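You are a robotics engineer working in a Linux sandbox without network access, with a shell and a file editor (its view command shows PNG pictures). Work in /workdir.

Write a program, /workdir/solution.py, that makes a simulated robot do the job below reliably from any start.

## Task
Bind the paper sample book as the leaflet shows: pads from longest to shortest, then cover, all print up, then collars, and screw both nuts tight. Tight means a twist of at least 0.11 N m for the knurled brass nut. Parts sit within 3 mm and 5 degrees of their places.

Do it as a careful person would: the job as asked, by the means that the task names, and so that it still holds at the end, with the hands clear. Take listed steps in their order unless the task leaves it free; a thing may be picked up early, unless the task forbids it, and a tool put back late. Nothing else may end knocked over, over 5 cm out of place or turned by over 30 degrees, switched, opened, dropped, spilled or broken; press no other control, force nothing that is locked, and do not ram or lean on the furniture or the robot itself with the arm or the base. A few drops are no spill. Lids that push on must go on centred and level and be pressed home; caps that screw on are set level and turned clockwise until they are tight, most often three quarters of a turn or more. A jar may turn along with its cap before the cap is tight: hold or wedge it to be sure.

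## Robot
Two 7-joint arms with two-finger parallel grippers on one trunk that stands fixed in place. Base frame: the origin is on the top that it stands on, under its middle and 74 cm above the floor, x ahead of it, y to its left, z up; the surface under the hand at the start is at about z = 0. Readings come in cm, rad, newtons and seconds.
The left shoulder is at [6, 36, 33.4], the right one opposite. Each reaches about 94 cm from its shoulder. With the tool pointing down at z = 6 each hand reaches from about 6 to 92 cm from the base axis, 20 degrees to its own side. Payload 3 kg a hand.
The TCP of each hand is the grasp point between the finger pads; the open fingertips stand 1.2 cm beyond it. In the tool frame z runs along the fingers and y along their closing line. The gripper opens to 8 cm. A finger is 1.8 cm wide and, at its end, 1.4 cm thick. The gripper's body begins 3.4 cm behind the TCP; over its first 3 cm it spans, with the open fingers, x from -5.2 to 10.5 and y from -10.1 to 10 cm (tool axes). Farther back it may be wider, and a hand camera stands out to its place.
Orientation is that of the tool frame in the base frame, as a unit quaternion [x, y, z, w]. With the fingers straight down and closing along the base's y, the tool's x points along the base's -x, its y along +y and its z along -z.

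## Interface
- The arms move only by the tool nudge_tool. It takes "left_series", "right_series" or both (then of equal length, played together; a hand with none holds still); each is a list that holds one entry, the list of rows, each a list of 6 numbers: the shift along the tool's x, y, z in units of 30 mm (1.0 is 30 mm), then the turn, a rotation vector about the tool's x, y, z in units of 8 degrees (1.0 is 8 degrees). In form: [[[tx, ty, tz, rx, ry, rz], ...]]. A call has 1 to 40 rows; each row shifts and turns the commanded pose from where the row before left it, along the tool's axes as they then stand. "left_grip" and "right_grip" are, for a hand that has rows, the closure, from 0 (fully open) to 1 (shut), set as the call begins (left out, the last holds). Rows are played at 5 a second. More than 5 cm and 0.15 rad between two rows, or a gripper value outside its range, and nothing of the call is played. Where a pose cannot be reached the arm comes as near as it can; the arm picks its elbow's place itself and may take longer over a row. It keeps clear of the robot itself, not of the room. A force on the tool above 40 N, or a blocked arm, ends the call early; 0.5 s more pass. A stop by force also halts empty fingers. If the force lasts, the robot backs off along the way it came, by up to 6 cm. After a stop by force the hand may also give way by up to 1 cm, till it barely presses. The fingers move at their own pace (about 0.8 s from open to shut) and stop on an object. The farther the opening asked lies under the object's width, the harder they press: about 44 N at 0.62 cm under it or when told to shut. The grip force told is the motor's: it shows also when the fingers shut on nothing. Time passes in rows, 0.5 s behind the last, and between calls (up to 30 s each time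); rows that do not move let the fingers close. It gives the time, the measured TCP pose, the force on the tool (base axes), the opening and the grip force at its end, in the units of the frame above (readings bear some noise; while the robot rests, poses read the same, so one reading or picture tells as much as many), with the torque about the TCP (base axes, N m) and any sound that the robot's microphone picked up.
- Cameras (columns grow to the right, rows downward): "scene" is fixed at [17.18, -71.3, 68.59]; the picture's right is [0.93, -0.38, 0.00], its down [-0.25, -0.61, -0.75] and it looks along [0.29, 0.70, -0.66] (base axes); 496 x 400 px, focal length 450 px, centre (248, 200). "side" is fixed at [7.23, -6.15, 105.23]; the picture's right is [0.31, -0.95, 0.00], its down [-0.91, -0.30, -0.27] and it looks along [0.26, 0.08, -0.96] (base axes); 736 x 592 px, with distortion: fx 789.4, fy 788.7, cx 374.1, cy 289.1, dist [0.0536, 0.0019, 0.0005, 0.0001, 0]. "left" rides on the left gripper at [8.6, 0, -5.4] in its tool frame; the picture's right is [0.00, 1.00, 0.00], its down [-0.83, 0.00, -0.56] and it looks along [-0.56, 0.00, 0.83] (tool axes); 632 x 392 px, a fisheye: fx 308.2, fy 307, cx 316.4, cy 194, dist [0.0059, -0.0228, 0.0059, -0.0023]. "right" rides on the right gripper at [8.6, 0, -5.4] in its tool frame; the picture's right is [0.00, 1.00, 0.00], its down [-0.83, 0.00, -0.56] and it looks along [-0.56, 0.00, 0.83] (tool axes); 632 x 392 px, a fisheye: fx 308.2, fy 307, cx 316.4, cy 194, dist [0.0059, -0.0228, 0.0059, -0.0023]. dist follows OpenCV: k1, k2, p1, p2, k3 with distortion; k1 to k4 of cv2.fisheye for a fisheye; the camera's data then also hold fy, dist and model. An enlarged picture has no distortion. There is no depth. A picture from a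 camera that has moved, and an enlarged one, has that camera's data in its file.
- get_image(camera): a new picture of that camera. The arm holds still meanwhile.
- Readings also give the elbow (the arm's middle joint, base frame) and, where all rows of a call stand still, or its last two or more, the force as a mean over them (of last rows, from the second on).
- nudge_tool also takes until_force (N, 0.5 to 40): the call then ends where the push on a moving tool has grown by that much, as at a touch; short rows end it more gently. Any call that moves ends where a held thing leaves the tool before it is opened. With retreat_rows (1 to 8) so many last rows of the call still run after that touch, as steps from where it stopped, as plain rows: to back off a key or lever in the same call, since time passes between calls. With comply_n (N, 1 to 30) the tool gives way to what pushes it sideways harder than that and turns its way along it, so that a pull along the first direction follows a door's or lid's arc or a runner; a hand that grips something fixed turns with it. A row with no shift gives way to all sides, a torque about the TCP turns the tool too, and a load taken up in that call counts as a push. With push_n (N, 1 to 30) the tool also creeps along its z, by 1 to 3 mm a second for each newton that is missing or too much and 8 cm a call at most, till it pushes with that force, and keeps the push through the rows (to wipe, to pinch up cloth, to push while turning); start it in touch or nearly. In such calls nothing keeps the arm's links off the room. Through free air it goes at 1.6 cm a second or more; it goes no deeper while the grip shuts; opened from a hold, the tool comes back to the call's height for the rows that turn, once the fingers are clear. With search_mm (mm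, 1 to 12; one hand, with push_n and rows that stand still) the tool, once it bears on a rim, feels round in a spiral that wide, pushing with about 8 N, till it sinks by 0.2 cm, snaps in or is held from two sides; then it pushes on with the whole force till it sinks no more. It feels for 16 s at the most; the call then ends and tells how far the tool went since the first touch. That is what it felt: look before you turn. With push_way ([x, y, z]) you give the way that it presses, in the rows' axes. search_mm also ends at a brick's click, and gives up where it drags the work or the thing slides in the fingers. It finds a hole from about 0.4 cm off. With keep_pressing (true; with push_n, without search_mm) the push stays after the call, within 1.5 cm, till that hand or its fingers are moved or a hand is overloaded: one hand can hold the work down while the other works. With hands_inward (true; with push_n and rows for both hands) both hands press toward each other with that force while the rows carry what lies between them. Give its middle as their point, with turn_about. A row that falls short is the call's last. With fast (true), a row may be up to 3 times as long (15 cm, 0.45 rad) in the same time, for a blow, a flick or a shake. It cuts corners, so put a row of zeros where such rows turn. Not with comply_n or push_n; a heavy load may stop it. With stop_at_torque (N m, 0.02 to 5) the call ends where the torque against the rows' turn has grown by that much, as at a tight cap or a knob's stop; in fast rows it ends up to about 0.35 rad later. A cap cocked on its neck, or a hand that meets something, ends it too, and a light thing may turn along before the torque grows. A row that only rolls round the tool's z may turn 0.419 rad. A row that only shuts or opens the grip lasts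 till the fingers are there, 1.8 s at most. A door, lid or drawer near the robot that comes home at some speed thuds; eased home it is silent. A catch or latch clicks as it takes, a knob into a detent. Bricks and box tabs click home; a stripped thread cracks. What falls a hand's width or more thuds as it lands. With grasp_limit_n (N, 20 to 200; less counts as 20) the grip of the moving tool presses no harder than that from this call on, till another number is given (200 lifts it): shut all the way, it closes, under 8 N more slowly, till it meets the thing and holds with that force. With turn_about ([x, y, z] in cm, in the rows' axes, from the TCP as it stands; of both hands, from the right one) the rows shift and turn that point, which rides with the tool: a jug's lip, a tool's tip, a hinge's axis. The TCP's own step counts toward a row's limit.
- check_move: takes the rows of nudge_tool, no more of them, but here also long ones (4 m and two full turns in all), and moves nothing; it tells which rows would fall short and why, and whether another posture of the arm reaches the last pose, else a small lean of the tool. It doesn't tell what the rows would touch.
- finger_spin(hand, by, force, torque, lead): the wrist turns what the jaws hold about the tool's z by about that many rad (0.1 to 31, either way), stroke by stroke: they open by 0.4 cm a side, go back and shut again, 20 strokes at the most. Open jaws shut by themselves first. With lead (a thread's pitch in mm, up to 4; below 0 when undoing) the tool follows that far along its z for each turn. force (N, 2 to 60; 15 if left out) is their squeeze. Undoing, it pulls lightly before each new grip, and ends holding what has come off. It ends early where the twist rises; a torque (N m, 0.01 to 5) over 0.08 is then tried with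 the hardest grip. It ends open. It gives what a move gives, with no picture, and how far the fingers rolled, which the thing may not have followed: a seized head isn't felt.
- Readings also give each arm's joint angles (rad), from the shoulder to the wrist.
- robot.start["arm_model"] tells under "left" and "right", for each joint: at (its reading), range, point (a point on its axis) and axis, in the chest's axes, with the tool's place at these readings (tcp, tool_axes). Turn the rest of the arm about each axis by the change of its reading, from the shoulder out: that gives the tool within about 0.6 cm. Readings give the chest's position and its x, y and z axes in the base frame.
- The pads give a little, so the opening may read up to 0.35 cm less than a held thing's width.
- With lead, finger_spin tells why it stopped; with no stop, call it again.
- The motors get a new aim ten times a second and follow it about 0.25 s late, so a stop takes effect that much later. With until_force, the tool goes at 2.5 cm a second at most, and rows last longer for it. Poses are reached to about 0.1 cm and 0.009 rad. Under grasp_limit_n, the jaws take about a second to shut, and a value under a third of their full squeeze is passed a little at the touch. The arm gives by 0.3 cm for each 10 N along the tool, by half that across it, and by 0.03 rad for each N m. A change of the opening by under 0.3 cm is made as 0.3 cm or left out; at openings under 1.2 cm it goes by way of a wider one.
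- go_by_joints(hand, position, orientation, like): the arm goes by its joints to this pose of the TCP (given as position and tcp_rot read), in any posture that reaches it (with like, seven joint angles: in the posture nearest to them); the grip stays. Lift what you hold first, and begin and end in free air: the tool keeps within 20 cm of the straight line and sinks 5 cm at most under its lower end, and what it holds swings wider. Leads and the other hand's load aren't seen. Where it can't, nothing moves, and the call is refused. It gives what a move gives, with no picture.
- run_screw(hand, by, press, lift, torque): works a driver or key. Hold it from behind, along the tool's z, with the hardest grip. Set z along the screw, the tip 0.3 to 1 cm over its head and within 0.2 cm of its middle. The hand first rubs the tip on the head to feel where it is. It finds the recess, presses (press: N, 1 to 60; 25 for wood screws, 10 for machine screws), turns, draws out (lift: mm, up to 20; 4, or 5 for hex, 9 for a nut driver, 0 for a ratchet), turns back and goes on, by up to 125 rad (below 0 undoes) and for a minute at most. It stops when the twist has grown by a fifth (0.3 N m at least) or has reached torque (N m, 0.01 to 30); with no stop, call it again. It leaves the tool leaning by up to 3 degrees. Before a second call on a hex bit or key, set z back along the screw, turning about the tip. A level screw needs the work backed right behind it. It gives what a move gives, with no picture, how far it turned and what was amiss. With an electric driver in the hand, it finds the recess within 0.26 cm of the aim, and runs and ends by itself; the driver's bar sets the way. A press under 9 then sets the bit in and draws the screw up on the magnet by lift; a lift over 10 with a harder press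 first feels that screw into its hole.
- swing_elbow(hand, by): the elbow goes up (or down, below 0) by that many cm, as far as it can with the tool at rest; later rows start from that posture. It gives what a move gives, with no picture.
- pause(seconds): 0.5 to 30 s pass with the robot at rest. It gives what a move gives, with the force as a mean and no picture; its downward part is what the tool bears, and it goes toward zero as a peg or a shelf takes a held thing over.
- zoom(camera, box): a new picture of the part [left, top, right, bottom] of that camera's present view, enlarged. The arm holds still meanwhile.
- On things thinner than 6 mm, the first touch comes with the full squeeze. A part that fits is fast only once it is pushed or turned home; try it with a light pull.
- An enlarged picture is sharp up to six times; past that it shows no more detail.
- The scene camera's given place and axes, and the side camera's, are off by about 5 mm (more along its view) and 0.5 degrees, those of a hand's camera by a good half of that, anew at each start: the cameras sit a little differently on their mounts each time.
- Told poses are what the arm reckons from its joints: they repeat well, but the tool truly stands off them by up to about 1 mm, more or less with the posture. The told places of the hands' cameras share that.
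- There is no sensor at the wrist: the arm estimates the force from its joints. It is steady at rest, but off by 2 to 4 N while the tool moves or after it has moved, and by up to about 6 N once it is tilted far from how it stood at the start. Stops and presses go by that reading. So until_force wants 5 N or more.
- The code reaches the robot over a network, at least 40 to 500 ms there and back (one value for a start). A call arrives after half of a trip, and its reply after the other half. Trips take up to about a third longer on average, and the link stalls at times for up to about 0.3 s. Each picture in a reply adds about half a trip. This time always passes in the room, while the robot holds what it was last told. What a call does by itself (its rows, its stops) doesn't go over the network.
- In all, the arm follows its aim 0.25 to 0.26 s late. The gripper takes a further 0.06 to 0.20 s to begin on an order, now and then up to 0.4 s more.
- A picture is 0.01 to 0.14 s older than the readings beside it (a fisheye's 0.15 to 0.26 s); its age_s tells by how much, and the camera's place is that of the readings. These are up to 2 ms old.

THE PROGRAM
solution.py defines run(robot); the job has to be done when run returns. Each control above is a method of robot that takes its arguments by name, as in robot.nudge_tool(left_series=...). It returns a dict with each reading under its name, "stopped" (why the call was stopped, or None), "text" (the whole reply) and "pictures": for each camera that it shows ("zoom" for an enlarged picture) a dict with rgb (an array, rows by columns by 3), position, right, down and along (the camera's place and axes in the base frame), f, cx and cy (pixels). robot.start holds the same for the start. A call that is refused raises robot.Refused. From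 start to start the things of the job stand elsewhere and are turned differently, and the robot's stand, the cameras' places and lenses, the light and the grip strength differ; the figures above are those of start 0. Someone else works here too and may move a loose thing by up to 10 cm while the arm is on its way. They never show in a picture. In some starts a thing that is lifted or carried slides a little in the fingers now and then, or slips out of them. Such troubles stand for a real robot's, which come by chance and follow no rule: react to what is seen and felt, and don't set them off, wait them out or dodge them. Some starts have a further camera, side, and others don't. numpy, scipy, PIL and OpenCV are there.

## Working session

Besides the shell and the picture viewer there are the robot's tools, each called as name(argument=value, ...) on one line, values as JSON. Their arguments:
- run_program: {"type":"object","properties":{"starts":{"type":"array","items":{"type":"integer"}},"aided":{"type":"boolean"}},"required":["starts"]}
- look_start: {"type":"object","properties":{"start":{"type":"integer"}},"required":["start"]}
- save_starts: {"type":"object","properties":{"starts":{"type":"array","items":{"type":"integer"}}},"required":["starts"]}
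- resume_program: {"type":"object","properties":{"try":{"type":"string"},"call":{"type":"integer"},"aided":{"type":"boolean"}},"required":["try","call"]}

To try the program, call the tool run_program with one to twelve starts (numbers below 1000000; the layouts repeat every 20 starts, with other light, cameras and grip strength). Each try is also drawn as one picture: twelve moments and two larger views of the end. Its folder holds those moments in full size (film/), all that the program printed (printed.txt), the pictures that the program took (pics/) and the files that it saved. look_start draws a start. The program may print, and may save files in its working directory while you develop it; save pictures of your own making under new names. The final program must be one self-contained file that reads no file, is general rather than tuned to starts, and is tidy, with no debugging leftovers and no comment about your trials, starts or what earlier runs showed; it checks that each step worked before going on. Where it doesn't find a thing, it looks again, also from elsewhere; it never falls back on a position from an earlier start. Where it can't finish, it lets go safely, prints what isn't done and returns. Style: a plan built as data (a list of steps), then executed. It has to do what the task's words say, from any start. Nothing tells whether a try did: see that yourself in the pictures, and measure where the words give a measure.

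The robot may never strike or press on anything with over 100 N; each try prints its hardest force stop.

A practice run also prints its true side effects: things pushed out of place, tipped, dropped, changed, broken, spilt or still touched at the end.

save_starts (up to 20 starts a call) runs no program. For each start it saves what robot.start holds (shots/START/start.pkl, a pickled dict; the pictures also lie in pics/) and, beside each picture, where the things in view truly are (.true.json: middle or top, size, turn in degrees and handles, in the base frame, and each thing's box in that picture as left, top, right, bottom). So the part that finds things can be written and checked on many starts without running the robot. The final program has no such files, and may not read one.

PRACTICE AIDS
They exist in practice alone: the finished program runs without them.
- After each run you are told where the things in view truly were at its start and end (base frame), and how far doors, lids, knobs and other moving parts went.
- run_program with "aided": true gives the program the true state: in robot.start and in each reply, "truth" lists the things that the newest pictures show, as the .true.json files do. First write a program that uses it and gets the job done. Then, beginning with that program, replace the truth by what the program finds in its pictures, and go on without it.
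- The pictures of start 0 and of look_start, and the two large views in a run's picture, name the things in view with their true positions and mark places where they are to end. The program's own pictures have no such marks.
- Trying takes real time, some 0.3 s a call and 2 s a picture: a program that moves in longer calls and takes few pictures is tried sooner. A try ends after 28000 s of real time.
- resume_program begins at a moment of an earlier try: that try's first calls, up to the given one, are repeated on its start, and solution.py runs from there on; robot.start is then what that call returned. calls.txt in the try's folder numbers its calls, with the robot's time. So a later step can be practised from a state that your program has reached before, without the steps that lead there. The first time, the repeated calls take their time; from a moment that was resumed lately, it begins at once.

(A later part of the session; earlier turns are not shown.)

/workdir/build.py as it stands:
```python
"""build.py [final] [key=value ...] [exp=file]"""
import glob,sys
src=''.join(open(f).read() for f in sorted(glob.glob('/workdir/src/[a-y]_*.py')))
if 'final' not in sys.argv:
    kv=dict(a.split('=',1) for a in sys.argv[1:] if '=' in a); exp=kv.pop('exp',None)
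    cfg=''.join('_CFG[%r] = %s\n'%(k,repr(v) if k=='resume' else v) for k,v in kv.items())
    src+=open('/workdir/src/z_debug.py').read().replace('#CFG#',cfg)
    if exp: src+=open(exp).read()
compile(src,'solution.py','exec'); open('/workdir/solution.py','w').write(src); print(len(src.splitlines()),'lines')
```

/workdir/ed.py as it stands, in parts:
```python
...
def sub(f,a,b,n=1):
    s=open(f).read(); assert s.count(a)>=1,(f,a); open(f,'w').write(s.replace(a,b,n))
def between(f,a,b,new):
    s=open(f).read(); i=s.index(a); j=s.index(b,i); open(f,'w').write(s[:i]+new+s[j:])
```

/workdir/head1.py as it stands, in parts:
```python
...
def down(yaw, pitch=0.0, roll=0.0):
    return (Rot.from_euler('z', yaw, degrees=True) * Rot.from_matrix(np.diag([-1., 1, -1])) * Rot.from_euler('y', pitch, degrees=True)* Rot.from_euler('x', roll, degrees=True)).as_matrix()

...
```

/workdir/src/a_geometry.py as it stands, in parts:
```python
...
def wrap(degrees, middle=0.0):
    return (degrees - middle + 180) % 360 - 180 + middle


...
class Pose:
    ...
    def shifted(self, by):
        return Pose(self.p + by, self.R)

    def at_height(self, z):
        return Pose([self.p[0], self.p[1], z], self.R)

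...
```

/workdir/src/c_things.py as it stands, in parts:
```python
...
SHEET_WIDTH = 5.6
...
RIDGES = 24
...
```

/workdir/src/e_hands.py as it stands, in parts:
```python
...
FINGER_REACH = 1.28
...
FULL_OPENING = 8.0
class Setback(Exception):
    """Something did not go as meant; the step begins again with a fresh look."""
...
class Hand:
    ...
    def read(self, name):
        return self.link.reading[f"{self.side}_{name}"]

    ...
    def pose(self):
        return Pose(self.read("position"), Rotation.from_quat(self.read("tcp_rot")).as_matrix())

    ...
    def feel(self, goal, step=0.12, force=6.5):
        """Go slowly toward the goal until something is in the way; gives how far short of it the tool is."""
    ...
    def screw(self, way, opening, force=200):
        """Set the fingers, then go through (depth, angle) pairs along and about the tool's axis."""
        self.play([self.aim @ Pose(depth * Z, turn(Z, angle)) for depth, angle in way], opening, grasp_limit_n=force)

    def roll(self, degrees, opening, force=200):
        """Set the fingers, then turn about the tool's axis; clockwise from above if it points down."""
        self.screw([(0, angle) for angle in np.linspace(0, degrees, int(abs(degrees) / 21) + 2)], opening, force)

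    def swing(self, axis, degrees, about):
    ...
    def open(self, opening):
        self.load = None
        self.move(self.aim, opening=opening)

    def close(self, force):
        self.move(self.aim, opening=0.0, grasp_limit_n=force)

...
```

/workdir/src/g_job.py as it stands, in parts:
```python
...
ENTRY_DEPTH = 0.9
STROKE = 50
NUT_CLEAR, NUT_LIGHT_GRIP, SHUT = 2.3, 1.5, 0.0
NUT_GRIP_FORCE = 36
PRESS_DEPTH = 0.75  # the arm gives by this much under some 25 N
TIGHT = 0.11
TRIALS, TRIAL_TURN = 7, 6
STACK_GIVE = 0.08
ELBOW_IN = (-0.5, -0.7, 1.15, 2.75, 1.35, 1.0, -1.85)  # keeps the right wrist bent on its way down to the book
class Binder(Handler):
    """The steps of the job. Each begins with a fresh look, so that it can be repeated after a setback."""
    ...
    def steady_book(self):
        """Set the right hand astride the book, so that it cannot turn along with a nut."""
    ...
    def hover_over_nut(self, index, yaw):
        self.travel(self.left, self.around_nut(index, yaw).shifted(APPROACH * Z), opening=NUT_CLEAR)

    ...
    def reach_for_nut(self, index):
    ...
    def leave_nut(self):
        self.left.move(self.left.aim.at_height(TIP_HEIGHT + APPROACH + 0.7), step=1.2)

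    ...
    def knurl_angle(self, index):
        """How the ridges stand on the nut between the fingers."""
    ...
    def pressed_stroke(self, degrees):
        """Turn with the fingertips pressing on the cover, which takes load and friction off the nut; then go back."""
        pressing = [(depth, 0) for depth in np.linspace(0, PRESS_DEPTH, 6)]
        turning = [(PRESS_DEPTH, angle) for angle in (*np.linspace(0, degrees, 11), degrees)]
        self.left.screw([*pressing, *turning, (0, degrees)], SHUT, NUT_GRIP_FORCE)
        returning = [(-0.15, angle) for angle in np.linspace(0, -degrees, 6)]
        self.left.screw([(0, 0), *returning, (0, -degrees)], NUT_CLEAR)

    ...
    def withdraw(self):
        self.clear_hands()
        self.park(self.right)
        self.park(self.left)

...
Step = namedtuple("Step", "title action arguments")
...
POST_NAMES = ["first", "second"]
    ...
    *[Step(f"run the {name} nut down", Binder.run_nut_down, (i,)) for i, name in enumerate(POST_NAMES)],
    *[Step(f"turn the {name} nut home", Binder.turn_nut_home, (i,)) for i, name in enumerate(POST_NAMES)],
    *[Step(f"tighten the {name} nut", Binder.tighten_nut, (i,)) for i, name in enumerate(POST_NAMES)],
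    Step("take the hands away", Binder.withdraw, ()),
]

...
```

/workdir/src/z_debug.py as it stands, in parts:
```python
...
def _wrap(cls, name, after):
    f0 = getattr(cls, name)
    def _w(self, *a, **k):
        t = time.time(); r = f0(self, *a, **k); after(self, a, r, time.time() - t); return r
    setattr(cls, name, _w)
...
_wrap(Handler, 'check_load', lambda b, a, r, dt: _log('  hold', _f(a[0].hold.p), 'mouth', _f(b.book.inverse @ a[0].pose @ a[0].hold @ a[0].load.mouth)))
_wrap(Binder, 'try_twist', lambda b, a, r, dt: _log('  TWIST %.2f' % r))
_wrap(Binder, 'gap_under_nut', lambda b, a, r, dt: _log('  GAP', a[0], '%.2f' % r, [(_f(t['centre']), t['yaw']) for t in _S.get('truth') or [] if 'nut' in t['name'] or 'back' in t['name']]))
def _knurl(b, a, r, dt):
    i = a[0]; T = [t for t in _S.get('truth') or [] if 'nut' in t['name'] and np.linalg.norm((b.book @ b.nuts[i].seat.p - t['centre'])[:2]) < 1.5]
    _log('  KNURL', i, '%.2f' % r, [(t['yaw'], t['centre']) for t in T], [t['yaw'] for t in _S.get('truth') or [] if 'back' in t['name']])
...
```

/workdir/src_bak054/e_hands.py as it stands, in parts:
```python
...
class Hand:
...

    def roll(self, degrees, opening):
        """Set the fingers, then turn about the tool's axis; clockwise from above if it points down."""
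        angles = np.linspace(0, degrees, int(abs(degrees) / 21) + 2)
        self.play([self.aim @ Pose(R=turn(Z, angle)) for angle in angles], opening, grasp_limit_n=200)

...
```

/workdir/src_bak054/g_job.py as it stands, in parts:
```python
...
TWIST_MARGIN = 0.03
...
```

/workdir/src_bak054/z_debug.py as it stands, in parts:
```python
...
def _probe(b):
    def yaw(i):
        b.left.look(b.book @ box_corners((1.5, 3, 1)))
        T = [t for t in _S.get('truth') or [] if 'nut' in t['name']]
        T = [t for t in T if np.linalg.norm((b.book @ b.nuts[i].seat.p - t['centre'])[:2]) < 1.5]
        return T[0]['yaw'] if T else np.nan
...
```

```bash
cd /workdir; grep -v "fit[0-9]" runs/055_start211/log.txt | cut -c1-170 | head -260
```

```text
== STEP 16 turn the first nut home calls 771 clock 1232 real 0
  #773 l travel<hover_over_nut<turn_until_still t1233.7 r-0 [27.97 6.14 11.75] y48 p-0 o2.27/0 F[-0 -1 -2] M[0.23 0.03 -0.09]    [0.46 -0.05 0.50 2.82 0.05 0.36 1.74]
  #774 r close<turn_until_still<turn_nut_home t1235.5 r10 [29.39 -11.49 2.09] y89 p-25 o5.57/20 F[-3 -1 2] M[-0.04 -0.14 -0.12]    
  #776 l travel<hover_over_nut<reach_for_nut t1236.8 r22 [28.00 6.12 11.75] y48 p-0 o2.27/0 F[-0 -1 -2] M[0.23 0.03 -0.09]    [0.45 -0.05 0.50 2.82 0.05 0.36 1.74]
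  #778 l settle<reach_for_nut<turn_until_still t1238.3 r35 [27.96 6.07 10.40] y48 p-0 o2.27/0 F[-2 -1 0] M[0.10 -0.17 -0.03]    
  #779 l feel<reach_for_nut<turn_until_still t1240.8 r59 [27.95 6.02 8.21] y48 p-0 o2.27/0 F[-0 0 -0] M[0.01 0.00 0.05]    
  #780 l feel<turn_until_still<turn_nut_home t1244.3 r91 [27.99 6.06 7.00] y48 p-0 o2.27/0 F[-1 -1 -0] M[0.04 -0.06 -0.09] STOP stopped in row 14 (left hand): the force o
  #781 l feel<turn_until_still<turn_nut_home t1245.6 r104 [27.99 6.06 7.00] y48 p-0 o2.27/0 F[-1 -0 0] M[0.03 -0.08 -0.10] STOP stopped in row 3 (left hand): the force on
  KNURL 0 -4.09 [(-154.0, [28.0, 6.0, 7.3])] [-91.0]
  #783 l screw<pressed_stroke<turn_until_still t1250.9 r171 [27.98 6.07 6.97] y-51 p-0 o1.79/20 F[0 -2 0] M[-0.29 -0.02 0.20]    
  #784 l screw<pressed_stroke<turn_until_still t1253.6 r200 [27.99 6.08 7.05] y49 p-0 o2.29/0 F[-0 -2 -2] M[0.01 -0.15 0.07]    
  KNURL 0 0.83 [(106.0, [28.0, 6.1, 7.2])] [-91.0]
  #786 l screw<pressed_stroke<turn_until_still t1258.9 r262 [28.06 6.00 6.95] y-43 p-0 o1.76/20 F[-0 -4 -1] M[0.22 -0.02 0.09]    
  #787 l screw<pressed_stroke<turn_until_still t1261.4 r282 [27.97 6.05 7.04] y49 p-0 o2.26/0 F[-1 -2 0] M[0.08 0.11 -0.01]    
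  KNURL 0 -1.95 [(59.0, [27.9, 6.1, 7.2])] [-91.0]
  #789 l screw<pressed_stroke<turn_until_still t1266.5 r338 [28.03 6.05 6.96] y-51 p-0 o1.71/21 F[0 -3 1] M[0.05 -0.30 0.27]    
  #790 l screw<pressed_stroke<turn_until_still t1269.0 r360 [28.06 6.11 7.01] y49 p-0 o2.30/0 F[-2 -0 0] M[0.18 -0.10 -0.05]    
  KNURL 0 -1.73 [(59.0, [27.9, 6.1, 7.2])] [-91.0]
  #792 l leave_nut<turn_nut_home<action t1270.8 r377 [27.93 6.12 11.69] y49 p-0 o2.32/0 F[-2 -1 -2] M[0.01 -0.14 0.06]    
  #793 r open<turn_nut_home<action t1272.1 r383 [29.40 -11.46 2.09] y89 p-25 o7.97/0 F[-2 -0 2] M[-0.11 -0.18 0.04]    
== STEP 17 turn the second nut home calls 793 clock 1272 real 384
  #795 l travel<hover_over_nut<turn_until_still t1273.4 r384 [31.59 6.05 11.68] y49 p-0 o2.32/0 F[-3 -0 -1] M[0.10 -0.16 0.00]    [0.47 0.01 0.39 2.75 -0.02 0.39 1.73]
  #796 r close<turn_until_still<turn_nut_home t1275.2 r393 [29.39 -11.45 2.08] y89 p-25 o5.57/20 F[-2 -1 0] M[-0.02 -0.19 0.01]    
  #798 l travel<hover_over_nut<reach_for_nut t1276.4 r401 [31.56 6.04 11.69] y49 p-0 o2.32/0 F[-3 -0 -1] M[0.10 -0.17 -0.01]    [0.47 0.01 0.39 2.75 -0.02 0.39 1.73]
  #800 l settle<reach_for_nut<turn_until_still t1277.9 r415 [31.48 6.00 10.34] y49 p-0 o2.32/0 F[-1 1 -1] M[-0.02 -0.11 0.08]    
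  #801 l feel<reach_for_nut<turn_until_still t1280.4 r437 [31.48 6.02 8.16] y49 p-0 o2.32/0 F[-1 -1 -0] M[0.01 -0.02 -0.02]    
  #802 l feel<turn_until_still<turn_nut_home t1283.7 r467 [31.48 6.03 7.02] y49 p-0 o2.32/0 F[-1 -0 1] M[-0.09 -0.02 -0.01] STOP stopped in row 13 (left hand): the force 
  #803 l feel<turn_until_still<turn_nut_home t1285.1 r478 [31.50 6.01 7.02] y49 p-0 o2.30/0 F[-2 0 3] M[-0.14 -0.05 0.00] STOP stopped in row 3 (left hand): the force on 
  KNURL 1 -5.12 [(-36.0, [31.5, 6.0, 7.3])] [-91.0]
  #805 l screw<pressed_stroke<turn_until_still t1290.3 r541 [31.50 6.05 6.97] y-51 p-0 o1.79/20 F[-1 -5 2] M[0.06 0.05 0.10]    
  #806 l screw<pressed_stroke<turn_until_still t1292.8 r567 [31.45 6.09 7.01] y49 p0 o2.29/0 F[-4 -0 -1] M[-0.02 -0.30 0.05]    
  KNURL 1 1.22 [(-134.0, [31.5, 6.0, 7.3])] [-91.0]
  #808 l screw<pressed_stroke<turn_until_still t1298.2 r630 [31.50 6.05 6.97] y-43 p-0 o1.73/20 F[-0 -3 1] M[0.32 -0.12 0.18]    
  #809 l screw<pressed_stroke<turn_until_still t1300.8 r657 [31.47 6.09 6.99] y49 p0 o2.34/0 F[-2 0 -0] M[0.06 -0.16 0.14]    
  KNURL 1 5.66 [(140.0, [31.5, 6.0, 7.2])] [-91.0]
  #811 l screw<pressed_stroke<turn_until_still t1306.0 r712 [31.57 5.99 6.93] y-50 p-0 o1.73/20 F[0 -1 0] M[-0.27 -0.20 0.39]    
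  #812 l screw<pressed_stroke<turn_until_still t1308.4 r733 [31.53 6.09 7.04] y49 p0 o2.34/0 F[-2 -1 -1] M[0.08 -0.04 0.05]    
  KNURL 1 1.47 [(61.0, [31.5, 6.1, 7.2])] [-91.0]
  #814 l screw<pressed_stroke<turn_until_still t1313.5 r780 [31.56 6.05 6.94] y-43 p0 o1.74/20 F[1 -2 1] M[0.02 -0.21 0.18]    
  #815 l screw<pressed_stroke<turn_until_still t1316.0 r806 [31.45 6.07 7.02] y50 p0 o2.26/0 F[-0 1 2] M[-0.02 0.12 -0.01]    
  KNURL 1 1.52 [(61.0, [31.6, 6.0, 7.2])] [-91.0]
  #817 l leave_nut<turn_nut_home<action t1317.9 r825 [31.47 6.05 11.67] y49 p0 o2.26/0 F[-1 -2 0] M[0.32 -0.01 0.00]    
  #818 r open<turn_nut_home<action t1319.0 r831 [29.38 -11.47 2.06] y89 p-25 o7.97/0 F[-2 -1 -0] M[0.14 -0.14 0.02]    
== STEP 18 tighten the first nut calls 818 clock 1319 real 833
  #820 l travel<hover_over_nut<turn_until_still t1320.2 r832 [27.94 6.20 11.68] y49 p0 o2.26/0 F[-2 -0 -1] M[-0.04 -0.09 0.05]    [0.50 -0.05 0.45 2.82 0.08 0.36 1.73]
  #821 r close<turn_until_still<tighten_nut t1322.0 r844 [29.38 -11.47 2.06] y89 p-25 o5.57/20 F[-2 -1 -0] M[0.11 -0.16 -0.02]    
  #823 l travel<hover_over_nut<reach_for_nut t1323.3 r858 [27.84 6.17 11.68] y49 p0 o2.26/0 F[-2 -2 -1] M[0.18 -0.11 0.10]    [0.50 -0.05 0.45 2.82 0.08 0.36 1.73]
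  #825 l settle<reach_for_nut<turn_until_still t1324.8 r874 [27.84 6.16 10.34] y49 p0 o2.26/0 F[-0 0 1] M[-0.02 0.01 0.09]    
  #826 l settle<reach_for_nut<turn_until_still t1325.9 r885 [27.91 6.07 10.38] y49 p0 o2.26/0 F[-1 -1 0] M[0.15 0.02 0.09]    
  #827 l feel<reach_for_nut<turn_until_still t1328.4 r910 [27.90 6.03 8.17] y49 p0 o2.26/0 F[-3 -1 1] M[0.21 -0.07 -0.09]    
  #828 l feel<turn_until_still<tighten_nut t1331.7 r942 [27.98 6.07 6.98] y49 p0 o2.26/0 F[-2 -1 -1] M[0.24 -0.01 -0.01] STOP stopped in row 13 (left hand): the force on 
  #829 l feel<turn_until_still<tighten_nut t1333.0 r957 [27.95 6.05 6.98] y49 p0 o2.26/0 F[-2 0 0] M[0.02 -0.01 -0.01] STOP stopped in row 3 (left hand): the force on the
  KNURL 0 3.58 [(64.0, [28.0, 6.1, 7.2])] [-91.0]
  #831 l screw<pressed_stroke<turn_until_still t1338.1 r1020 [28.01 5.93 6.95] y-51 p-0 o1.73/20 F[3 -5 0] M[0.08 0.13 0.41]    
  #832 l screw<pressed_stroke<turn_until_still t1341.2 r1054 [27.95 6.05 6.99] y49 p0 o2.32/0 F[-1 0 0] M[-0.12 -0.02 -0.06]    
  KNURL 0 -1.72 [(59.0, [27.8, 6.1, 7.2])] [-91.0]
  #834 l screw<pressed_stroke<turn_until_still t1346.5 r1119 [28.04 5.97 6.96] y-43 p-0 o1.76/20 F[0 -3 1] M[0.00 -0.14 0.21]    
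  #835 l screw<pressed_stroke<turn_until_still t1349.0 r1145 [27.91 6.01 6.99] y49 p0 o2.26/0 F[-3 -2 -2] M[0.19 -0.23 0.14]    
  KNURL 0 -1.79 [(59.0, [27.8, 6.1, 7.2])] [-91.0]
  #837 l screw<pressed_stroke<turn_until_still t1354.2 r1220 [28.00 5.95 6.97] y-51 p-0 o1.71/20 F[4 -3 0] M[-0.01 -0.04 0.21]    
  #838 l screw<pressed_stroke<turn_until_still t1357.2 r1251 [27.93 6.07 6.97] y49 p0 o2.30/0 F[1 0 0] M[0.15 0.18 -0.03]    
  KNURL 0 -1.52 [(59.0, [27.8, 6.2, 7.2])] [-91.0]
  #840 l tighten_nut<action t1358.4 r1269 [27.90 6.03 7.57] y49 p0 o2.30/0 F[-2 0 -1] M[0.04 -0.15 -0.01]    
  #841 l screw<roll<try_twist t1359.9 r1285 [27.90 6.07 7.56] y43 p0 o1.74/20 F[-2 0 0] M[0.07 -0.18 0.09]    
  #842 l open<try_twist<tighten_nut t1361.0 r1297 [27.90 6.07 7.55] y43 p0 o2.26/0 F[-2 -1 -0] M[0.10 -0.18 0.01]    
  TWIST 0.08
  #843 l screw<roll<try_twist t1362.3 r1312 [27.88 6.05 7.55] y37 p0 o1.74/20 F[-2 2 -0] M[-0.18 -0.14 0.09]    
  #844 l open<try_twist<tighten_nut t1363.4 r1323 [27.88 6.05 7.55] y37 p0 o2.26/0 F[-2 2 -0] M[-0.16 -0.13 0.02]    
  TWIST 0.07
  #845 l screw<roll<try_twist t1364.7 r1336 [27.86 6.11 7.52] y31 p0 o1.73/20 F[-2 2 -1] M[0.08 0.08 0.09]    
  #846 l open<try_twist<tighten_nut t1365.8 r1348 [27.87 6.11 7.52] y31 p0 o2.34/0 F[-0 -0 -2] M[0.08 0.08 0.06]    
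  TWIST 0.03
  #847 l screw<roll<try_twist t1367.1 r1361 [27.82 6.07 7.52] y25 p0 o1.70/20 F[-3 -1 -1] M[0.18 0.01 -0.01]    
  #848 l open<try_twist<tighten_nut t1368.2 r1373 [27.95 6.04 7.51] y25 p0 o2.29/0 F[-2 -1 -1] M[0.19 -0.07 0.05]    
  TWIST -0.06
  #849 l screw<roll<try_twist t1369.5 r1388 [27.97 6.10 7.59] y19 p0 o1.70/20 F[1 0 0] M[0.05 0.17 0.08]    
  #850 l open<try_twist<tighten_nut t1371.0 r1405 [27.97 6.10 7.58] y19 p0 o2.29/0 F[0 0 0] M[0.06 0.15 -0.08]    
  TWIST 0.16
  #851 l screw<roll<try_twist t1372.3 r1419 [27.91 6.08 7.59] y13 p0 o1.74/20 F[-2 1 0] M[-0.11 -0.22 0.23]    
  #852 l open<try_twist<tighten_nut t1373.6 r1432 [27.91 6.07 7.59] y13 p0 o2.34/0 F[-1 0 1] M[-0.10 -0.11 0.14]    
  TWIST 0.09
  #853 l screw<roll<try_twist t1374.9 r1446 [27.95 6.09 7.59] y7 p0 o1.76/21 F[-2 1 -0] M[-0.08 -0.06 0.18]    
  #854 l open<try_twist<tighten_nut t1376.4 r1460 [27.95 6.09 7.58] y7 p0 o2.26/0 F[-2 1 -1] M[-0.06 -0.05 0.09]    
  TWIST 0.09
  #855 l screw<roll<tighten_nut t1377.9 r1476 [27.94 6.06 7.60] y49 p0 o2.26/0 F[-1 0 -0] M[0.09 0.02 -0.13]    
  #856 l leave_nut<tighten_nut<action t1379.4 r1490 [27.87 6.07 11.71] y48 p0 o2.26/0 F[-1 -1 -1] M[0.09 -0.03 0.07]    
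  #857 r open<tighten_nut<action t1380.7 r1497 [29.39 -11.49 2.04] y89 p-25 o7.97/0 F[-1 -0 0] M[-0.04 -0.07 -0.03]    
== STEP 19 tighten the second nut calls 857 clock 1381 real 1498
  #859 l travel<hover_over_nut<turn_until_still t1382.0 r1498 [31.49 6.00 11.70] y48 p-0 o2.26/0 F[-2 -1 2] M[0.05 0.00 -0.05]    [0.50 0.01 0.37 2.75 -0.03 0.38 1.73]
  #860 r close<turn_until_still<tighten_nut t1383.8 r1508 [29.36 -11.48 2.04] y89 p-25 o5.57/20 F[-1 -0 0] M[-0.05 -0.07 -0.03]    
  #862 l travel<hover_over_nut<reach_for_nut t1385.0 r1518 [31.45 6.01 11.66] y48 p-0 o2.26/0 F[-1 -0 0] M[0.01 0.07 -0.05]    [0.50 0.01 0.37 2.75 -0.03 0.38 1.74]
  #864 l settle<reach_for_nut<turn_until_still t1386.5 r1533 [31.42 5.98 10.43] y48 p-0 o2.26/0 F[-0 1 -0] M[0.01 0.15 -0.01]    
  #865 l settle<reach_for_nut<turn_until_still t1387.6 r1543 [31.44 5.98 10.28] y48 p-0 o2.26/0 F[-2 0 -0] M[0.05 -0.02 -0.01]    
  #866 l feel<reach_for_nut<turn_until_still t1390.1 r1567 [31.48 5.97 8.10] y48 p-0 o2.26/0 F[0 -0 -1] M[0.13 0.18 0.06]    
  #867 l feel<turn_until_still<tighten_nut t1393.2 r1595 [31.49 5.99 6.95] y48 p-0 o2.26/0 F[-2 0 2] M[0.06 -0.16 0.04] STOP stopped in row 12 (left hand): the force on t
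  #868 l feel<turn_until_still<tighten_nut t1394.5 r1608 [31.51 5.98 6.95] y48 p-0 o2.26/0 F[-2 1 3] M[0.01 -0.13 0.03] STOP stopped in row 3 (left hand): the force on th
  KNURL 1 4.95 [(65.0, [31.5, 6.0, 7.2])] [-91.0]
  #870 l screw<pressed_stroke<turn_until_still t1398.3 r1648 [31.33 5.90 6.99] y8 p-0 o1.79/20 F[-8 2 10] M[0.04 -0.36 0.01] STOP stopped in row 13 (left hand): the force
!! SETBACK the left hand did not get through: stopped in row 13 (left hand): the force on the tool passed its limit at 40 N (the readings are from after the stop); the co
  #871 r open<clear_hands t1399.6 r1659 [29.36 -11.48 2.07] y88 p-25 o7.97/0 F[-2 1 -0] M[-0.11 -0.12 -0.04]    
  #872 r clear_hands t1401.6 r1676 [29.44 -11.49 7.09] y88 p-25 o7.97/0 F[-2 -1 -0] M[0.05 -0.20 -0.02]    
  #874 r travel<clear_hands t1403.8 r1695 [35.97 -15.89 21.97] y87 p-25 o7.97/0 F[-2 -0 -0] M[0.07 -0.17 -0.13]    [-0.38 -0.70 0.90 2.85 1.23 0.99 -1.92]
  #875 l open<clear_hands<clear_hands t1404.9 r1706 [31.32 5.91 6.99] y8 p-0 o2.29/0 F[-2 -1 1] M[0.03 -0.03 -0.07]    
  #877 l rise<clear_hands<clear_hands t1407.5 r1714 [31.28 5.87 13.96] y8 p-0 o2.29/0 F[-1 -1 -1] M[0.06 -0.03 -0.04]    
  #879 r travel<return_to<park t1411.4 r1718 [44.39 -48.51 44.77] y-1 p0 o7.97/0 F[-2 0 2] M[0.01 -0.11 -0.03]    [-1.28 -0.70 0.72 2.24 0.44 1.49 -0.71]
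!! SETBACK the right hand did not get through: it fell short
  #880 r go_by_joints<keep_posture<return_to t1414.3 r1720 [45.01 -48.03 45.06] y0 p-0 o7.97/0 F[-2 0 0] M[0.02 -0.21 0.09]    [-0.05 -0.49 -0.20 2.25 -0.10 1.38 -0.21]
  #882 l travel<return_to<survey t1416.4 r1722 [24.00 0.08 30.01] y-0 p-0 o2.29/0 F[-0 -2 -1] M[0.16 0.06 -0.07]    [0.53 -0.48 0.56 2.57 0.30 1.00 0.87]
  #883 l open<survey<steady_book t1417.5 r1722 [24.01 0.08 30.00] y-0 p-0 o1.49/0 F[-0 -2 -1] M[0.16 0.06 -0.07]    
  survey020 11.2s m[29.5 -3.0]90 p[36.5 25.5]-0 p[36.5 -31.4]-0 c[44.0 -3.0]90 l[60.1 -2.9]-90 book [30.04 6.08 7.49] 87.6
  #888 l travel<stand_over<steady_book t1421.3 r1728 [32.05 6.01 11.45] y-2 p-0 o1.49/0 F[-3 2 0] M[-0.05 -0.30 -0.01]    [0.31 0.03 0.54 2.74 -0.04 0.38 0.84]
  #889 r go_by_joints<steady_book<turn_until_still t1424.5 r1730 [36.04 -15.53 21.98] y88 p-25 o7.97/0 F[-1 -1 0] M[0.09 -0.17 0.03]    [-0.41 -0.72 0.94 2.84 1.25 1.02 -
  #891 r travel<steady_book<turn_until_still t1426.6 r1732 [29.29 -11.53 7.07] y88 p-25 o7.97/0 F[-2 -1 0] M[0.09 -0.17 -0.05]    [-0.86 -0.40 1.82 2.84 1.93 0.62 -2.33]
  #893 r settle<steady_book<turn_until_still t1428.3 r1735 [29.23 -11.47 4.58] y88 p-25 o7.97/0 F[-2 -1 1] M[0.01 -0.26 0.03]    
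  #894 r feel<steady_book<turn_until_still t1433.2 r1738 [29.25 -11.51 2.08] y88 p-25 o7.97/0 F[-2 -0 0] M[0.02 -0.13 0.00]    
  #896 l travel<hover_over_nut<turn_until_still t1435.9 r1740 [31.78 6.02 11.66] y48 p0 o2.29/0 F[-2 -0 -2] M[0.03 -0.06 -0.02]    [0.34 0.02 0.51 2.75 -0.01 0.38 1.70]
  #897 r close<turn_until_still<tighten_nut t1437.6 r1751 [29.24 -11.53 2.08] y88 p-25 o5.57/20 F[-2 -0 -0] M[0.02 -0.08 0.02]    
  #899 l travel<hover_over_nut<reach_for_nut t1438.9 r1764 [31.79 6.03 11.65] y48 p0 o2.29/0 F[-2 -0 -2] M[0.03 -0.05 -0.03]    [0.34 0.02 0.51 2.75 -0.01 0.38 1.70]
  #901 l settle<reach_for_nut<turn_until_still t1440.4 r1780 [31.79 5.95 10.35] y47 p0 o2.29/0 F[-1 0 -1] M[-0.06 -0.10 0.04]    
  #902 l feel<reach_for_nut<turn_until_still t1442.9 r1803 [31.80 6.00 8.09] y47 p0 o2.29/0 F[-0 0 1] M[-0.04 0.06 0.08]    
  #903 l feel<turn_until_still<tighten_nut t1446.3 r1833 [31.78 5.94 6.96] y47 p0 o2.29/0 F[2 -1 -0] M[0.02 0.21 0.05] STOP stopped in row 13 (left hand): the force on th
  #904 l feel<turn_until_still<tighten_nut t1447.7 r1847 [31.78 5.93 6.96] y47 p0 o2.29/0 F[0 1 0] M[-0.17 0.14 0.05] STOP stopped in row 4 (left hand): the force on the 
  KNURL 1 -0.01 [(60.0, [31.9, 6.0, 7.2])] [-93.0]
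  #906 l screw<pressed_stroke<turn_until_still t1451.7 r1893 [31.32 5.93 7.00] y3 p0 o1.74/20 F[-1 2 -0] M[-0.21 0.17 -0.03] STOP stopped in row 13 (left hand): the force
!! SETBACK the left hand did not get through: stopped in row 13 (left hand): the force on the tool passed its limit at 40 N (the readings are from after the stop); the co
  #907 r open<clear_hands t1452.9 r1905 [29.16 -11.53 2.10] y87 p-25 o7.98/0 F[-1 -1 0] M[0.03 -0.06 -0.05]    
  #908 r clear_hands t1455.0 r1926 [29.21 -11.50 7.13] y87 p-25 o7.98/0 F[-2 -0 0] M[-0.06 -0.26 -0.19]    
  #910 r travel<clear_hands t1457.2 r1948 [36.03 -15.64 21.97] y86 p-25 o7.98/0 F[-2 -0 0] M[-0.01 -0.17 -0.12]    [-0.36 -0.69 0.90 2.85 1.22 0.98 -1.89]
  #911 l open<clear_hands<clear_hands t1458.2 r1958 [31.33 5.94 6.98] y3 p0 o2.26/0 F[0 -0 0] M[-0.02 0.12 -0.06]    
  #913 l rise<clear_hands<clear_hands t1460.9 r1965 [31.28 5.93 13.98] y3 p0 o2.26/0 F[-1 -2 0] M[0.28 0.02 -0.08]    
  #915 r travel<return_to<park t1464.6 r1968 [44.83 -48.34 44.85] y-1 p0 o7.98/0 F[-2 0 1] M[-0.09 -0.14 -0.02]    [-1.27 -0.69 0.72 2.23 0.43 1.49 -0.70]
  #916 r go_by_joints<keep_posture<return_to t1467.5 r1971 [44.99 -48.03 44.95] y-0 p-0 o7.98/0 F[-1 -0 2] M[-0.06 -0.19 0.03]    [-0.05 -0.49 -0.20 2.25 -0.10 1.37 -0.21
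  #918 l travel<return_to<survey t1469.6 r1972 [23.94 0.02 29.93] y-0 p-0 o2.26/0 F[-2 2 1] M[-0.05 -0.11 -0.01]    [0.44 -0.50 0.64 2.57 0.34 1.01 0.83]
  #919 l open<survey<steady_book t1470.7 r1973 [23.95 0.02 29.93] y-0 p-0 o1.55/0 F[-2 2 1] M[-0.05 -0.12 -0.01]    
  survey025 10.5s m[29.5 -3.0]90 p[36.6 25.5]-0 p[36.4 -31.5]-0 c[43.9 -3.0]90 l[60.0 -3.0]-90 book [30.00 6.06 7.49] 86.8
  #924 l travel<stand_over<steady_book t1474.3 r1978 [31.99 5.91 11.47] y-3 p0 o1.55/0 F[0 -1 -0] M[0.02 0.14 -0.02]    [0.19 0.03 0.65 2.73 -0.06 0.39 0.84]
  #925 r go_by_joints<steady_book<turn_until_still t1477.5 r1980 [35.95 -15.53 22.00] y87 p-25 o7.98/0 F[-0 -1 -1] M[0.23 0.05 0.06]    [-0.40 -0.72 0.94 2.85 1.26 1.01 -
  #927 r travel<steady_book<turn_until_still t1479.6 r1982 [29.13 -11.53 7.07] y87 p-25 o7.98/0 F[-2 0 -0] M[-0.11 -0.21 0.01]    [-0.84 -0.41 1.81 2.84 1.94 0.62 -2.32]
  #929 r settle<steady_book<turn_until_still t1481.3 r1984 [29.03 -11.53 4.54] y86 p-25 o7.98/0 F[-1 -1 0] M[0.03 -0.18 0.06]    
  #930 r feel<steady_book<turn_until_still t1486.2 r1988 [29.04 -11.54 2.10] y86 p-25 o7.98/0 F[-1 1 1] M[-0.10 -0.06 0.19]    
  #932 l travel<hover_over_nut<turn_until_still t1488.9 r1990 [31.92 5.94 11.62] y46 p-0 o2.26/0 F[-0 0 -2] M[-0.04 0.10 -0.02]    [0.24 0.02 0.61 2.74 -0.05 0.38 1.70]
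  #933 r close<turn_until_still<tighten_nut t1490.7 r2000 [29.02 -11.54 2.11] y86 p-25 o5.57/20 F[-2 1 1] M[-0.07 -0.05 0.16]    
  #935 l travel<hover_over_nut<reach_for_nut t1492.0 r2011 [31.91 5.94 11.62] y46 p-0 o2.26/0 F[-0 0 -2] M[-0.04 0.10 -0.02]    [0.24 0.02 0.62 2.74 -0.05 0.38 1.70]
  #937 l settle<reach_for_nut<turn_until_still t1493.4 r2025 [31.94 5.92 10.29] y46 p0 o2.26/0 F[0 -1 0] M[0.12 0.20 0.03]    
  #938 l feel<reach_for_nut<turn_until_still t1495.9 r2045 [31.95 5.94 8.12] y46 p0 o2.26/0 F[-1 0 0] M[0.00 0.06 0.12]    
  #939 l feel<turn_until_still<tighten_nut t1499.1 r2076 [31.95 5.92 6.96] y46 p0 o2.26/0 F[0 -0 0] M[0.01 0.22 0.01] STOP stopped in row 12 (left hand): the force on the
  #940 l feel<turn_until_still<tighten_nut t1500.4 r2089 [31.96 5.90 6.97] y46 p-0 o2.26/0 F[-0 0 1] M[0.06 0.21 0.07] STOP stopped in row 3 (left hand): the force on the
  KNURL 1 3.11 [(63.0, [32.0, 6.0, 7.2])] [-94.0]
  #942 l screw<pressed_stroke<turn_until_still t1504.2 r2128 [31.53 5.89 6.96] y4 p0 o1.78/20 F[-3 0 4] M[0.24 -0.09 0.03] STOP stopped in row 13 (left hand): the force o
!! SETBACK the left hand did not get through: stopped in row 13 (left hand): the force on the tool passed its limit at 42 N (the readings are from after the stop); the co
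  #943 r open<clear_hands t1505.3 r2138 [28.98 -11.51 2.11] y86 p-25 o7.97/0 F[-2 -1 0] M[0.06 -0.12 -0.05]    
  #944 r clear_hands t1507.4 r2157 [29.02 -11.49 7.10] y86 p-25 o7.97/0 F[-2 -1 -0] M[0.01 -0.34 -0.11]    
  #946 r travel<clear_hands t1509.5 r2176 [36.05 -15.54 21.99] y85 p-25 o7.97/0 F[-2 -1 0] M[0.04 -0.15 -0.02]    [-0.37 -0.70 0.92 2.85 1.24 0.97 -1.87]
  #947 l open<clear_hands<clear_hands t1510.8 r2188 [31.52 5.90 6.96] y4 p0 o2.27/0 F[-1 -0 -1] M[0.08 -0.01 0.03]    
  #949 l rise<clear_hands<clear_hands t1513.4 r2197 [31.46 5.89 14.04] y4 p0 o2.27/0 F[-1 -0 0] M[0.12 -0.08 -0.02]    
  #951 r travel<return_to<park t1517.1 r2199 [44.89 -48.01 45.08] y-1 p0 o7.97/0 F[-2 -0 0] M[0.03 -0.12 -0.06]    [-1.27 -0.70 0.73 2.22 0.43 1.49 -0.70]
  #952 r go_by_joints<keep_posture<return_to t1520.0 r2202 [45.05 -48.02 44.95] y-0 p-0 o7.97/0 F[-2 -1 1] M[0.08 -0.23 0.18]    [-0.05 -0.49 -0.20 2.25 -0.10 1.37 -0.21]
  #954 l travel<return_to<survey t1522.1 r2203 [23.90 0.04 29.99] y0 p0 o2.27/0 F[-2 1 -1] M[-0.12 -0.05 0.07]    [0.38 -0.53 0.69 2.56 0.38 1.03 0.81]
  #955 l open<survey<steady_book t1523.2 r2204 [23.91 0.04 29.98] y0 p0 o1.47/0 F[-2 1 -1] M[-0.12 -0.05 0.06]    
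  survey030 10.8s m[29.5 -3.0]90 p[36.6 25.5]-0 p[36.4 -31.4]-0 c[43.9 -3.0]90 l[60.0 -3.0]-90 book [30.15 6.09 7.49] 85.7
  #960 l travel<stand_over<steady_book t1526.9 r2209 [32.14 5.94 11.46] y-4 p-0 o1.47/0 F[-0 -1 -1] M[-0.06 -0.03 -0.02]    [0.12 0.04 0.73 2.73 -0.07 0.38 0.83]
  #961 r go_by_joints<steady_book<turn_until_still t1530.1 r2211 [36.00 -15.42 21.99] y86 p-25 o7.97/0 F[-2 -1 0] M[0.14 -0.22 0.10]    [-0.40 -0.73 0.95 2.85 1.27 1.00 -
  #963 r travel<steady_book<turn_until_still t1532.2 r2213 [28.79 -11.50 7.12] y86 p-25 o7.97/0 F[-2 -1 0] M[0.07 -0.15 0.06]    [-0.80 -0.42 1.79 2.85 1.96 0.62 -2.30]
  #965 r settle<steady_book<turn_until_still t1533.8 r2215 [28.75 -11.49 4.56] y85 p-25 o7.97/0 F[-2 -0 -0] M[-0.06 -0.20 0.04]    
  #966 r feel<steady_book<turn_until_still t1538.8 r2218 [28.74 -11.44 2.11] y85 p-25 o7.97/0 F[-1 -1 -1] M[0.19 -0.14 0.15]    
  #968 l travel<hover_over_nut<turn_until_still t1541.4 r2220 [32.11 5.96 11.66] y45 p-0 o2.27/0 F[-0 -2 -1] M[0.30 0.10 -0.01]    [0.16 0.03 0.68 2.73 -0.05 0.39 1.68]
  #969 r close<turn_until_still<tighten_nut t1543.2 r2229 [28.73 -11.45 2.11] y85 p-25 o5.57/20 F[-1 0 -1] M[0.14 -0.13 0.12]    
  #971 l travel<hover_over_nut<reach_for_nut t1544.5 r2238 [32.11 5.96 11.66] y45 p-0 o2.27/0 F[-0 -2 -1] M[0.30 0.10 0.00]    [0.16 0.03 0.68 2.73 -0.05 0.39 1.68]
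  #973 l settle<reach_for_nut<turn_until_still t1546.0 r2250 [32.15 5.89 10.36] y44 p0 o2.27/0 F[-1 1 -0] M[-0.11 -0.05 0.03]    
  #974 l feel<reach_for_nut<turn_until_still t1548.5 r2274 [32.18 5.91 8.16] y44 p0 o2.27/0 F[-1 1 0] M[-0.20 -0.08 -0.01]    
  #975 l feel<turn_until_still<tighten_nut t1551.9 r2304 [32.09 5.89 6.95] y44 p0 o2.27/0 F[-0 -0 2] M[0.12 0.16 0.09] STOP stopped in row 14 (left hand): the force on th
  #976 l feel<turn_until_still<tighten_nut t1553.2 r2316 [32.11 5.87 6.96] y44 p-0 o2.27/0 F[-1 -1 2] M[0.15 0.10 0.07] STOP stopped in row 3 (left hand): the force on th
  KNURL 1 -1.88 [(58.0, [32.2, 5.9, 7.2])] [-95.0]
  #978 l screw<pressed_stroke<turn_until_still t1558.3 r2369 [32.25 5.75 6.97] y-55 p-0 o1.73/20 F[2 -5 -0] M[-0.20 0.18 0.12]    
  #979 l screw<pressed_stroke<turn_until_still t1561.7 r2393 [32.14 5.88 6.97] y44 p-0 o2.32/0 F[-2 0 1] M[-0.08 0.09 -0.04]    
  KNURL 1 -2.64 [(57.0, [32.1, 6.0, 7.2])] [-95.0]
  #981 l screw<pressed_stroke<turn_until_still t1565.7 r2430 [31.95 5.90 6.96] y-6 p-0 o1.74/20 F[2 -4 1] M[0.26 0.43 -0.23] STOP stopped in row 14 (left hand): the force
!! SETBACK the left hand did not get through: stopped in row 14 (left hand): the force on the tool passed its limit at 42 N (the readings are from after the stop); the co
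== END real 2430 rss 136 MB
```

```bash
cd /workdir; cat ed.py; nproc; cp -r src src_bak055; python3 - <<'EOF'
from ed import *
between(g, "    def pressed_stroke(self, degrees):", "    def withdraw(self):", '''    def pressed_stroke(self):
        """Turn the nut with the fingertips pressing on the cover, which takes load and friction off it; then go back.

        Gives the twist that the nut stood at the end, off the cover: the torque that goes as the fingers open.
        """
        hand = self.left
        pressing = [(depth, 0) for depth in np.linspace(0, PRESS_DEPTH, 4)]
        turning = [(PRESS_DEPTH, angle) for angle in np.linspace(0, SHORT_STROKE, 6)]
        hand.screw([*pressing, *turning, turning[-1], (-0.1, SHORT_STROKE)], SHUT, NUT_GRIP_FORCE)
        twisting = hand.read("moment")[2]
        hand.open(NUT_CLEAR)
        twist = twisting - hand.read("moment")[2]
        hand.screw([(0, -SHORT_STROKE / 2), (0, -SHORT_STROKE), (0.1, -SHORT_STROKE)], NUT_CLEAR)
        return twist

    def clamp_book_and_reach(self, index):
        """Hold the book with the right hand, and stand the left fingertips on the cover, either side of a nut."""
        hand, cover = self.left, self.sheets[-1]
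        self.steady_book()
        self.hover_over_nut(index, STROKE)
        self.right.close(20)
        if abs(self.right.opening - SHEET_WIDTH) > 0.4:
            raise Setback("the right hand has no hold of the book")
        self.reach_for_nut(index)
        touching = hand.aim.at_height(cover.pose.p[2] + cover.half[2] + FINGER_REACH)
        if not 0 < hand.feel(touching.shifted(-0.6 * Z)) < 0.9:
            raise Setback("the fingertips did not land on the cover")

    def tighten_nut(self, index):
        """Turn a nut until its ridges have stood still through two strokes or more, and under the twist asked for."""
        self.clamp_book_and_reach(index)
        angle, twists = self.knurl_angle(index), []
        for _ in range(24):
            twists.append(self.pressed_stroke())
            before, angle = angle, self.knurl_angle(index)
            if abs(wrap(RIDGES * (angle - before))) / RIDGES > 1.5:
                twists.clear()
            if len(twists) >= 2 and max(twists) >= TIGHT + TWIST_MARGIN:
                print(f"The {POST_NAMES[index]} nut turns no further under a twist of {max(twists):.2f} N m.")
                self.leave_nut()
                self.right.open(FULL_OPENING)
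                return
        raise Setback("the nut does not come tight")

''')
EOF
grep -n "def withdraw" src/g_job.py
```

```text
d,e,f,g='src/d_vision.py','src/e_hands.py','src/f_bench.py','src/g_job.py'
def sub(f,a,b,n=1):
    s=open(f).read(); assert s.count(a)>=1,(f,a); open(f,'w').write(s.replace(a,b,n))
def between(f,a,b,new):
    s=open(f).read(); i=s.index(a); j=s.index(b,i); open(f,'w').write(s[:i]+new+s[j:])
2
630:    def withdraw(self):
```

```bash
cd /workdir; python3 - <<'EOF'
from ed import *
between(g, "STROKE = 50\n", "STACK_GIVE = 0.08", '''STROKE = 50
SHORT_STROKE = 2.5 * 360 / RIDGES  # no whole number of ridges, which would look like no turn
NUT_CLEAR, NUT_LIGHT_GRIP, SHUT = 2.3, 1.5, 0.0
NUT_GRIP_FORCE = 30
PRESS_DEPTH = 0.7  # the arm gives by this much under some 23 N
TIGHT, TWIST_MARGIN = 0.11, 0.03
''')
sub(g, '''    *[Step(f"turn the {name} nut home", Binder.turn_nut_home, (i,)) for i, name in enumerate(POST_NAMES)],
    *[Step(f"tighten the {name} nut", Binder.tighten_nut, (i,)) for i, name in enumerate(POST_NAMES)],
''', '''    *[Step(f"tighten the {name} nut", Binder.tighten_nut, (i,)) for i, name in enumerate(POST_NAMES)],
    *[Step(f"retighten the {name} nut", Binder.tighten_nut, (i,)) for i, name in enumerate(POST_NAMES)],
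''')
sub(e, '''    def roll(self, degrees, opening, force=200):
        """Set the fingers, then turn about the tool's axis; clockwise from above if it points down."""
        self.screw([(0, angle) for angle in np.linspace(0, degrees, int(abs(degrees) / 21) + 2)], opening, force)
''','''    def roll(self, degrees, opening):
        """Set the fingers, then turn about the tool's axis; clockwise from above if it points down."""
        self.screw([(0, angle) for angle in np.linspace(0, degrees, int(abs(degrees) / 21) + 2)], opening)
''')
z='src/z_debug.py'
sub(z, "_wrap(Binder, 'try_twist',", "_wrap(Binder, 'pressed_stroke',")
sub(z, "if 'nut' in t['name'] and np.linalg.norm((b.book @ b.nuts[i].seat.p - t['centre'])[:2]) < 1.5]", "if 'nut' in t['name']]")
EOF
sed -n '/^SIGHTING_OFFSETS/,/^class Binder/p' src/g_job.py; grep -n "RIDGES" src/*.py; sed -n '/^def ridge_angle/,/^$/p' src/d_vision.py; grep -n "COLLAR =\|NUT =" -A3 src/*.py
```

```text
SIGHTING_OFFSETS = ((2.4, 0), (3.4, 0), (4.5, 0), (5.5, 0), (0, 6.8), (0, -6.8), (-2.5, 6.8), (-2.5, -6.8))
ENTRY_DEPTH = 0.9
STROKE = 50
SHORT_STROKE = 2.5 * 360 / RIDGES  # no whole number of ridges, which would look like no turn
NUT_CLEAR, NUT_LIGHT_GRIP, SHUT = 2.3, 1.5, 0.0
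NUT_GRIP_FORCE = 30
PRESS_DEPTH = 0.7  # the arm gives by this much under some 23 N
TIGHT, TWIST_MARGIN = 0.11, 0.03
STACK_GIVE = 0.08
ELBOW_IN = (-0.5, -0.7, 1.15, 2.75, 1.35, 1.0, -1.85)  # keeps the right wrist bent on its way down to the book


class Binder(Handler):
src/c_things.py:13:RIDGES = 24
src/d_vision.py:241:    return np.degrees(np.angle(edges @ np.exp(1j * RIDGES * angles))) / RIDGES
src/g_job.py:319:SHORT_STROKE = 2.5 * 360 / RIDGES  # no whole number of ridges, which would look like no turn
src/g_job.py:621:            if abs(wrap(RIDGES * (angle - before))) / RIDGES > 1.5:
def ridge_angle(view, middle):
    """The heading of a ridge on the knurl of an upright nut; any other ridge would do as well."""
    angles = np.radians(heading(view.camera.p - middle) + np.arange(-50, 50, 0.5))
    rim = middle + NUT.half[0] * np.column_stack([np.cos(angles), np.sin(angles), 0 * angles])
    side = view.sample(view.rgb, view.project(rim + np.linspace(-0.3, 0.5, 17)[:, None, None] * Z))
    edges = np.gradient(np.log(side.mean(axis=(0, 2)) + 20)) ** 2 * np.hanning(len(angles))
    return np.degrees(np.angle(edges @ np.exp(1j * RIDGES * angles))) / RIDGES

src/c_things.py:29:COLLAR = Turned([(-0.4, 0.75), (0.4, 0.75)], bore=0.29, bore_top=0.4)
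src/c_things.py:30:NUT = Turned([(-0.72, 0.65), (-0.52, 0.65), (-0.42, 0.9), (0.62, 0.9), (0.72, 0.8)], bore=0.275, bore_top=0.3)
src/c_things.py-31-MIDDLE_SLOTS = (-4.3, 4.3)
src/c_things.py-32-COVER_SLOT = 8.5
src/c_things.py-33-PAD_BOARD = Slab(33, 22, BOARD_TOP, ribs=[(0, y, 16.5, 0.4, RAIL_TOP - BOARD_TOP) for y in (-3.2, 3.2)])
```

```bash
cd /workdir; python3 - <<'EOF'
from ed import *
sub(g, "SHORT_STROKE = 2.5 * 360 / RIDGES  # no whole number of ridges, which would look like no turn\n",
       "SHORT_STROKES = (35, 40)  # by turns, so that an advance by whole ridges cannot pass for none twice running\n")
sub(g, "def pressed_stroke(self):", "def pressed_stroke(self, degrees):")
sub(g, "np.linspace(0, SHORT_STROKE, 6)", "np.linspace(0, degrees, 6)")
sub(g, "(-0.1, SHORT_STROKE)]", "(-0.1, degrees)]")
sub(g, "[(0, -SHORT_STROKE / 2), (0, -SHORT_STROKE), (0.1, -SHORT_STROKE)]", "[(0, -degrees / 2), (0, -degrees), (0.1, -degrees)]")
sub(g, '''        for _ in range(24):
            twists.append(self.pressed_stroke())
''','''        for degrees in SHORT_STROKES * 12:
            twists.append(self.pressed_stroke(degrees))
''')
EOF
python3 build.py resume=052_start211/state16.pkl pics=False limit=2500; awk 'length>120' src/[a-g]_*.py
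```

```text
2134 lines
```

resume_program(try="052_start211", call=771, aided=true)

```text
start 211: the program ran to its end; ended at 1475 s after 157 calls; force stops 0; side effects: none; picture: runs/056_start211/film.png
truly, at the start (base frame, cm): back board with posts middle [29.5, -3.0, 3.9], turned -90.0 degrees; purple paper pad middle [32.2, 25.5, 1.9], turned -90.0 degrees; blue paper pad middle [40.8, -31.5, 1.9], turned -90.0 degrees; green paper pad middle [23.6, -31.5, 1.9], turned -90.0 degrees; yellow paper pad middle [49.4, 25.5, 1.9], turned -90.0 degrees; orange paper pad middle [49.4, -31.5, 1.9], turned -90.0 degrees; red paper pad middle [23.6, 25.5, 1.9], turned -90.0 degrees; pink paper pad middle [40.8, 25.5, 1.9], turned -90.0 degrees; white paper pad middle [32.2, -31.5, 1.9], turned -90.0 degrees; front cover middle [44.0, 5.5, 1.8], turned -90.0 degrees; steel collar middle [49.9, -16.9, 0.4], turned 30.0 degrees; steel collar middle [45.4, -8.5, 1.2], turned -55.0 degrees; knurled brass nut middle [49.6, 6.4, 0.7], turned -151.0 degrees; knurled brass nut middle [39.3, -6.1, 0.7], turned -85.0 degrees; sample book leaflet middle [62.6, -3.0, 13.3], turned -90.0 degrees; left pad board middle [36.5, 25.5, 0.8], turned -90.0 degrees
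truly, at the end (base frame, cm): back board with posts middle [29.9, -2.7, 3.9], turned -93.0 degrees; purple paper pad middle [29.9, -2.5, 1.0], turned -93.0 degrees; blue paper pad middle [29.9, -1.8, 1.6], turned -93.0 degrees; green paper pad middle [30.0, -1.1, 2.2], turned -93.0 degrees; yellow paper pad middle [29.9, -0.4, 2.8], turned -93.0 degrees; orange paper pad middle [30.0, 0.3, 3.3], turned -92.0 degrees; red paper pad middle [30.1, 0.9, 3.9], turned -92.0 degrees; pink paper pad middle [30.1, 1.7, 4.5], turned -92.0 degrees; white paper pad middle [30.0, 2.4, 5.1], turned -94.0 degrees; front cover middle [30.1, 3.1, 5.6], turned -93.0 degrees; steel collar middle [32.1, 6.0, 6.1], turned -20.0 degrees; steel collar middle [28.5, 6.2, 6.1], turned -109.0 degrees; knurled brass nut middle [28.4, 6.2, 7.2], turned 57.0 degrees; knurled brass nut middle [32.0, 6.0, 7.2], turned 60.0 degrees; teal t-shirt middle [43.4, -63.0, 3.0], its own corners (two of the hem, then the upper outer ends) [[35.6, -60.9, 0.2], [42.2, -65.9, 0.5], [42.1, -71.6, 0.1], [37.8, -54.1, 0.1]], the middle of its top edge [53.2, -65.5, 0.9], 18% lying open
The first nut turns no further under a twist of 0.24 N m.
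The second nut turns no further under a twist of 0.14 N m.
The first nut turns no further under a twist of 0.21 N m.
The second nut turns no further under a twist of 0.17 N m.
The book is bound and both nuts are tight.
```

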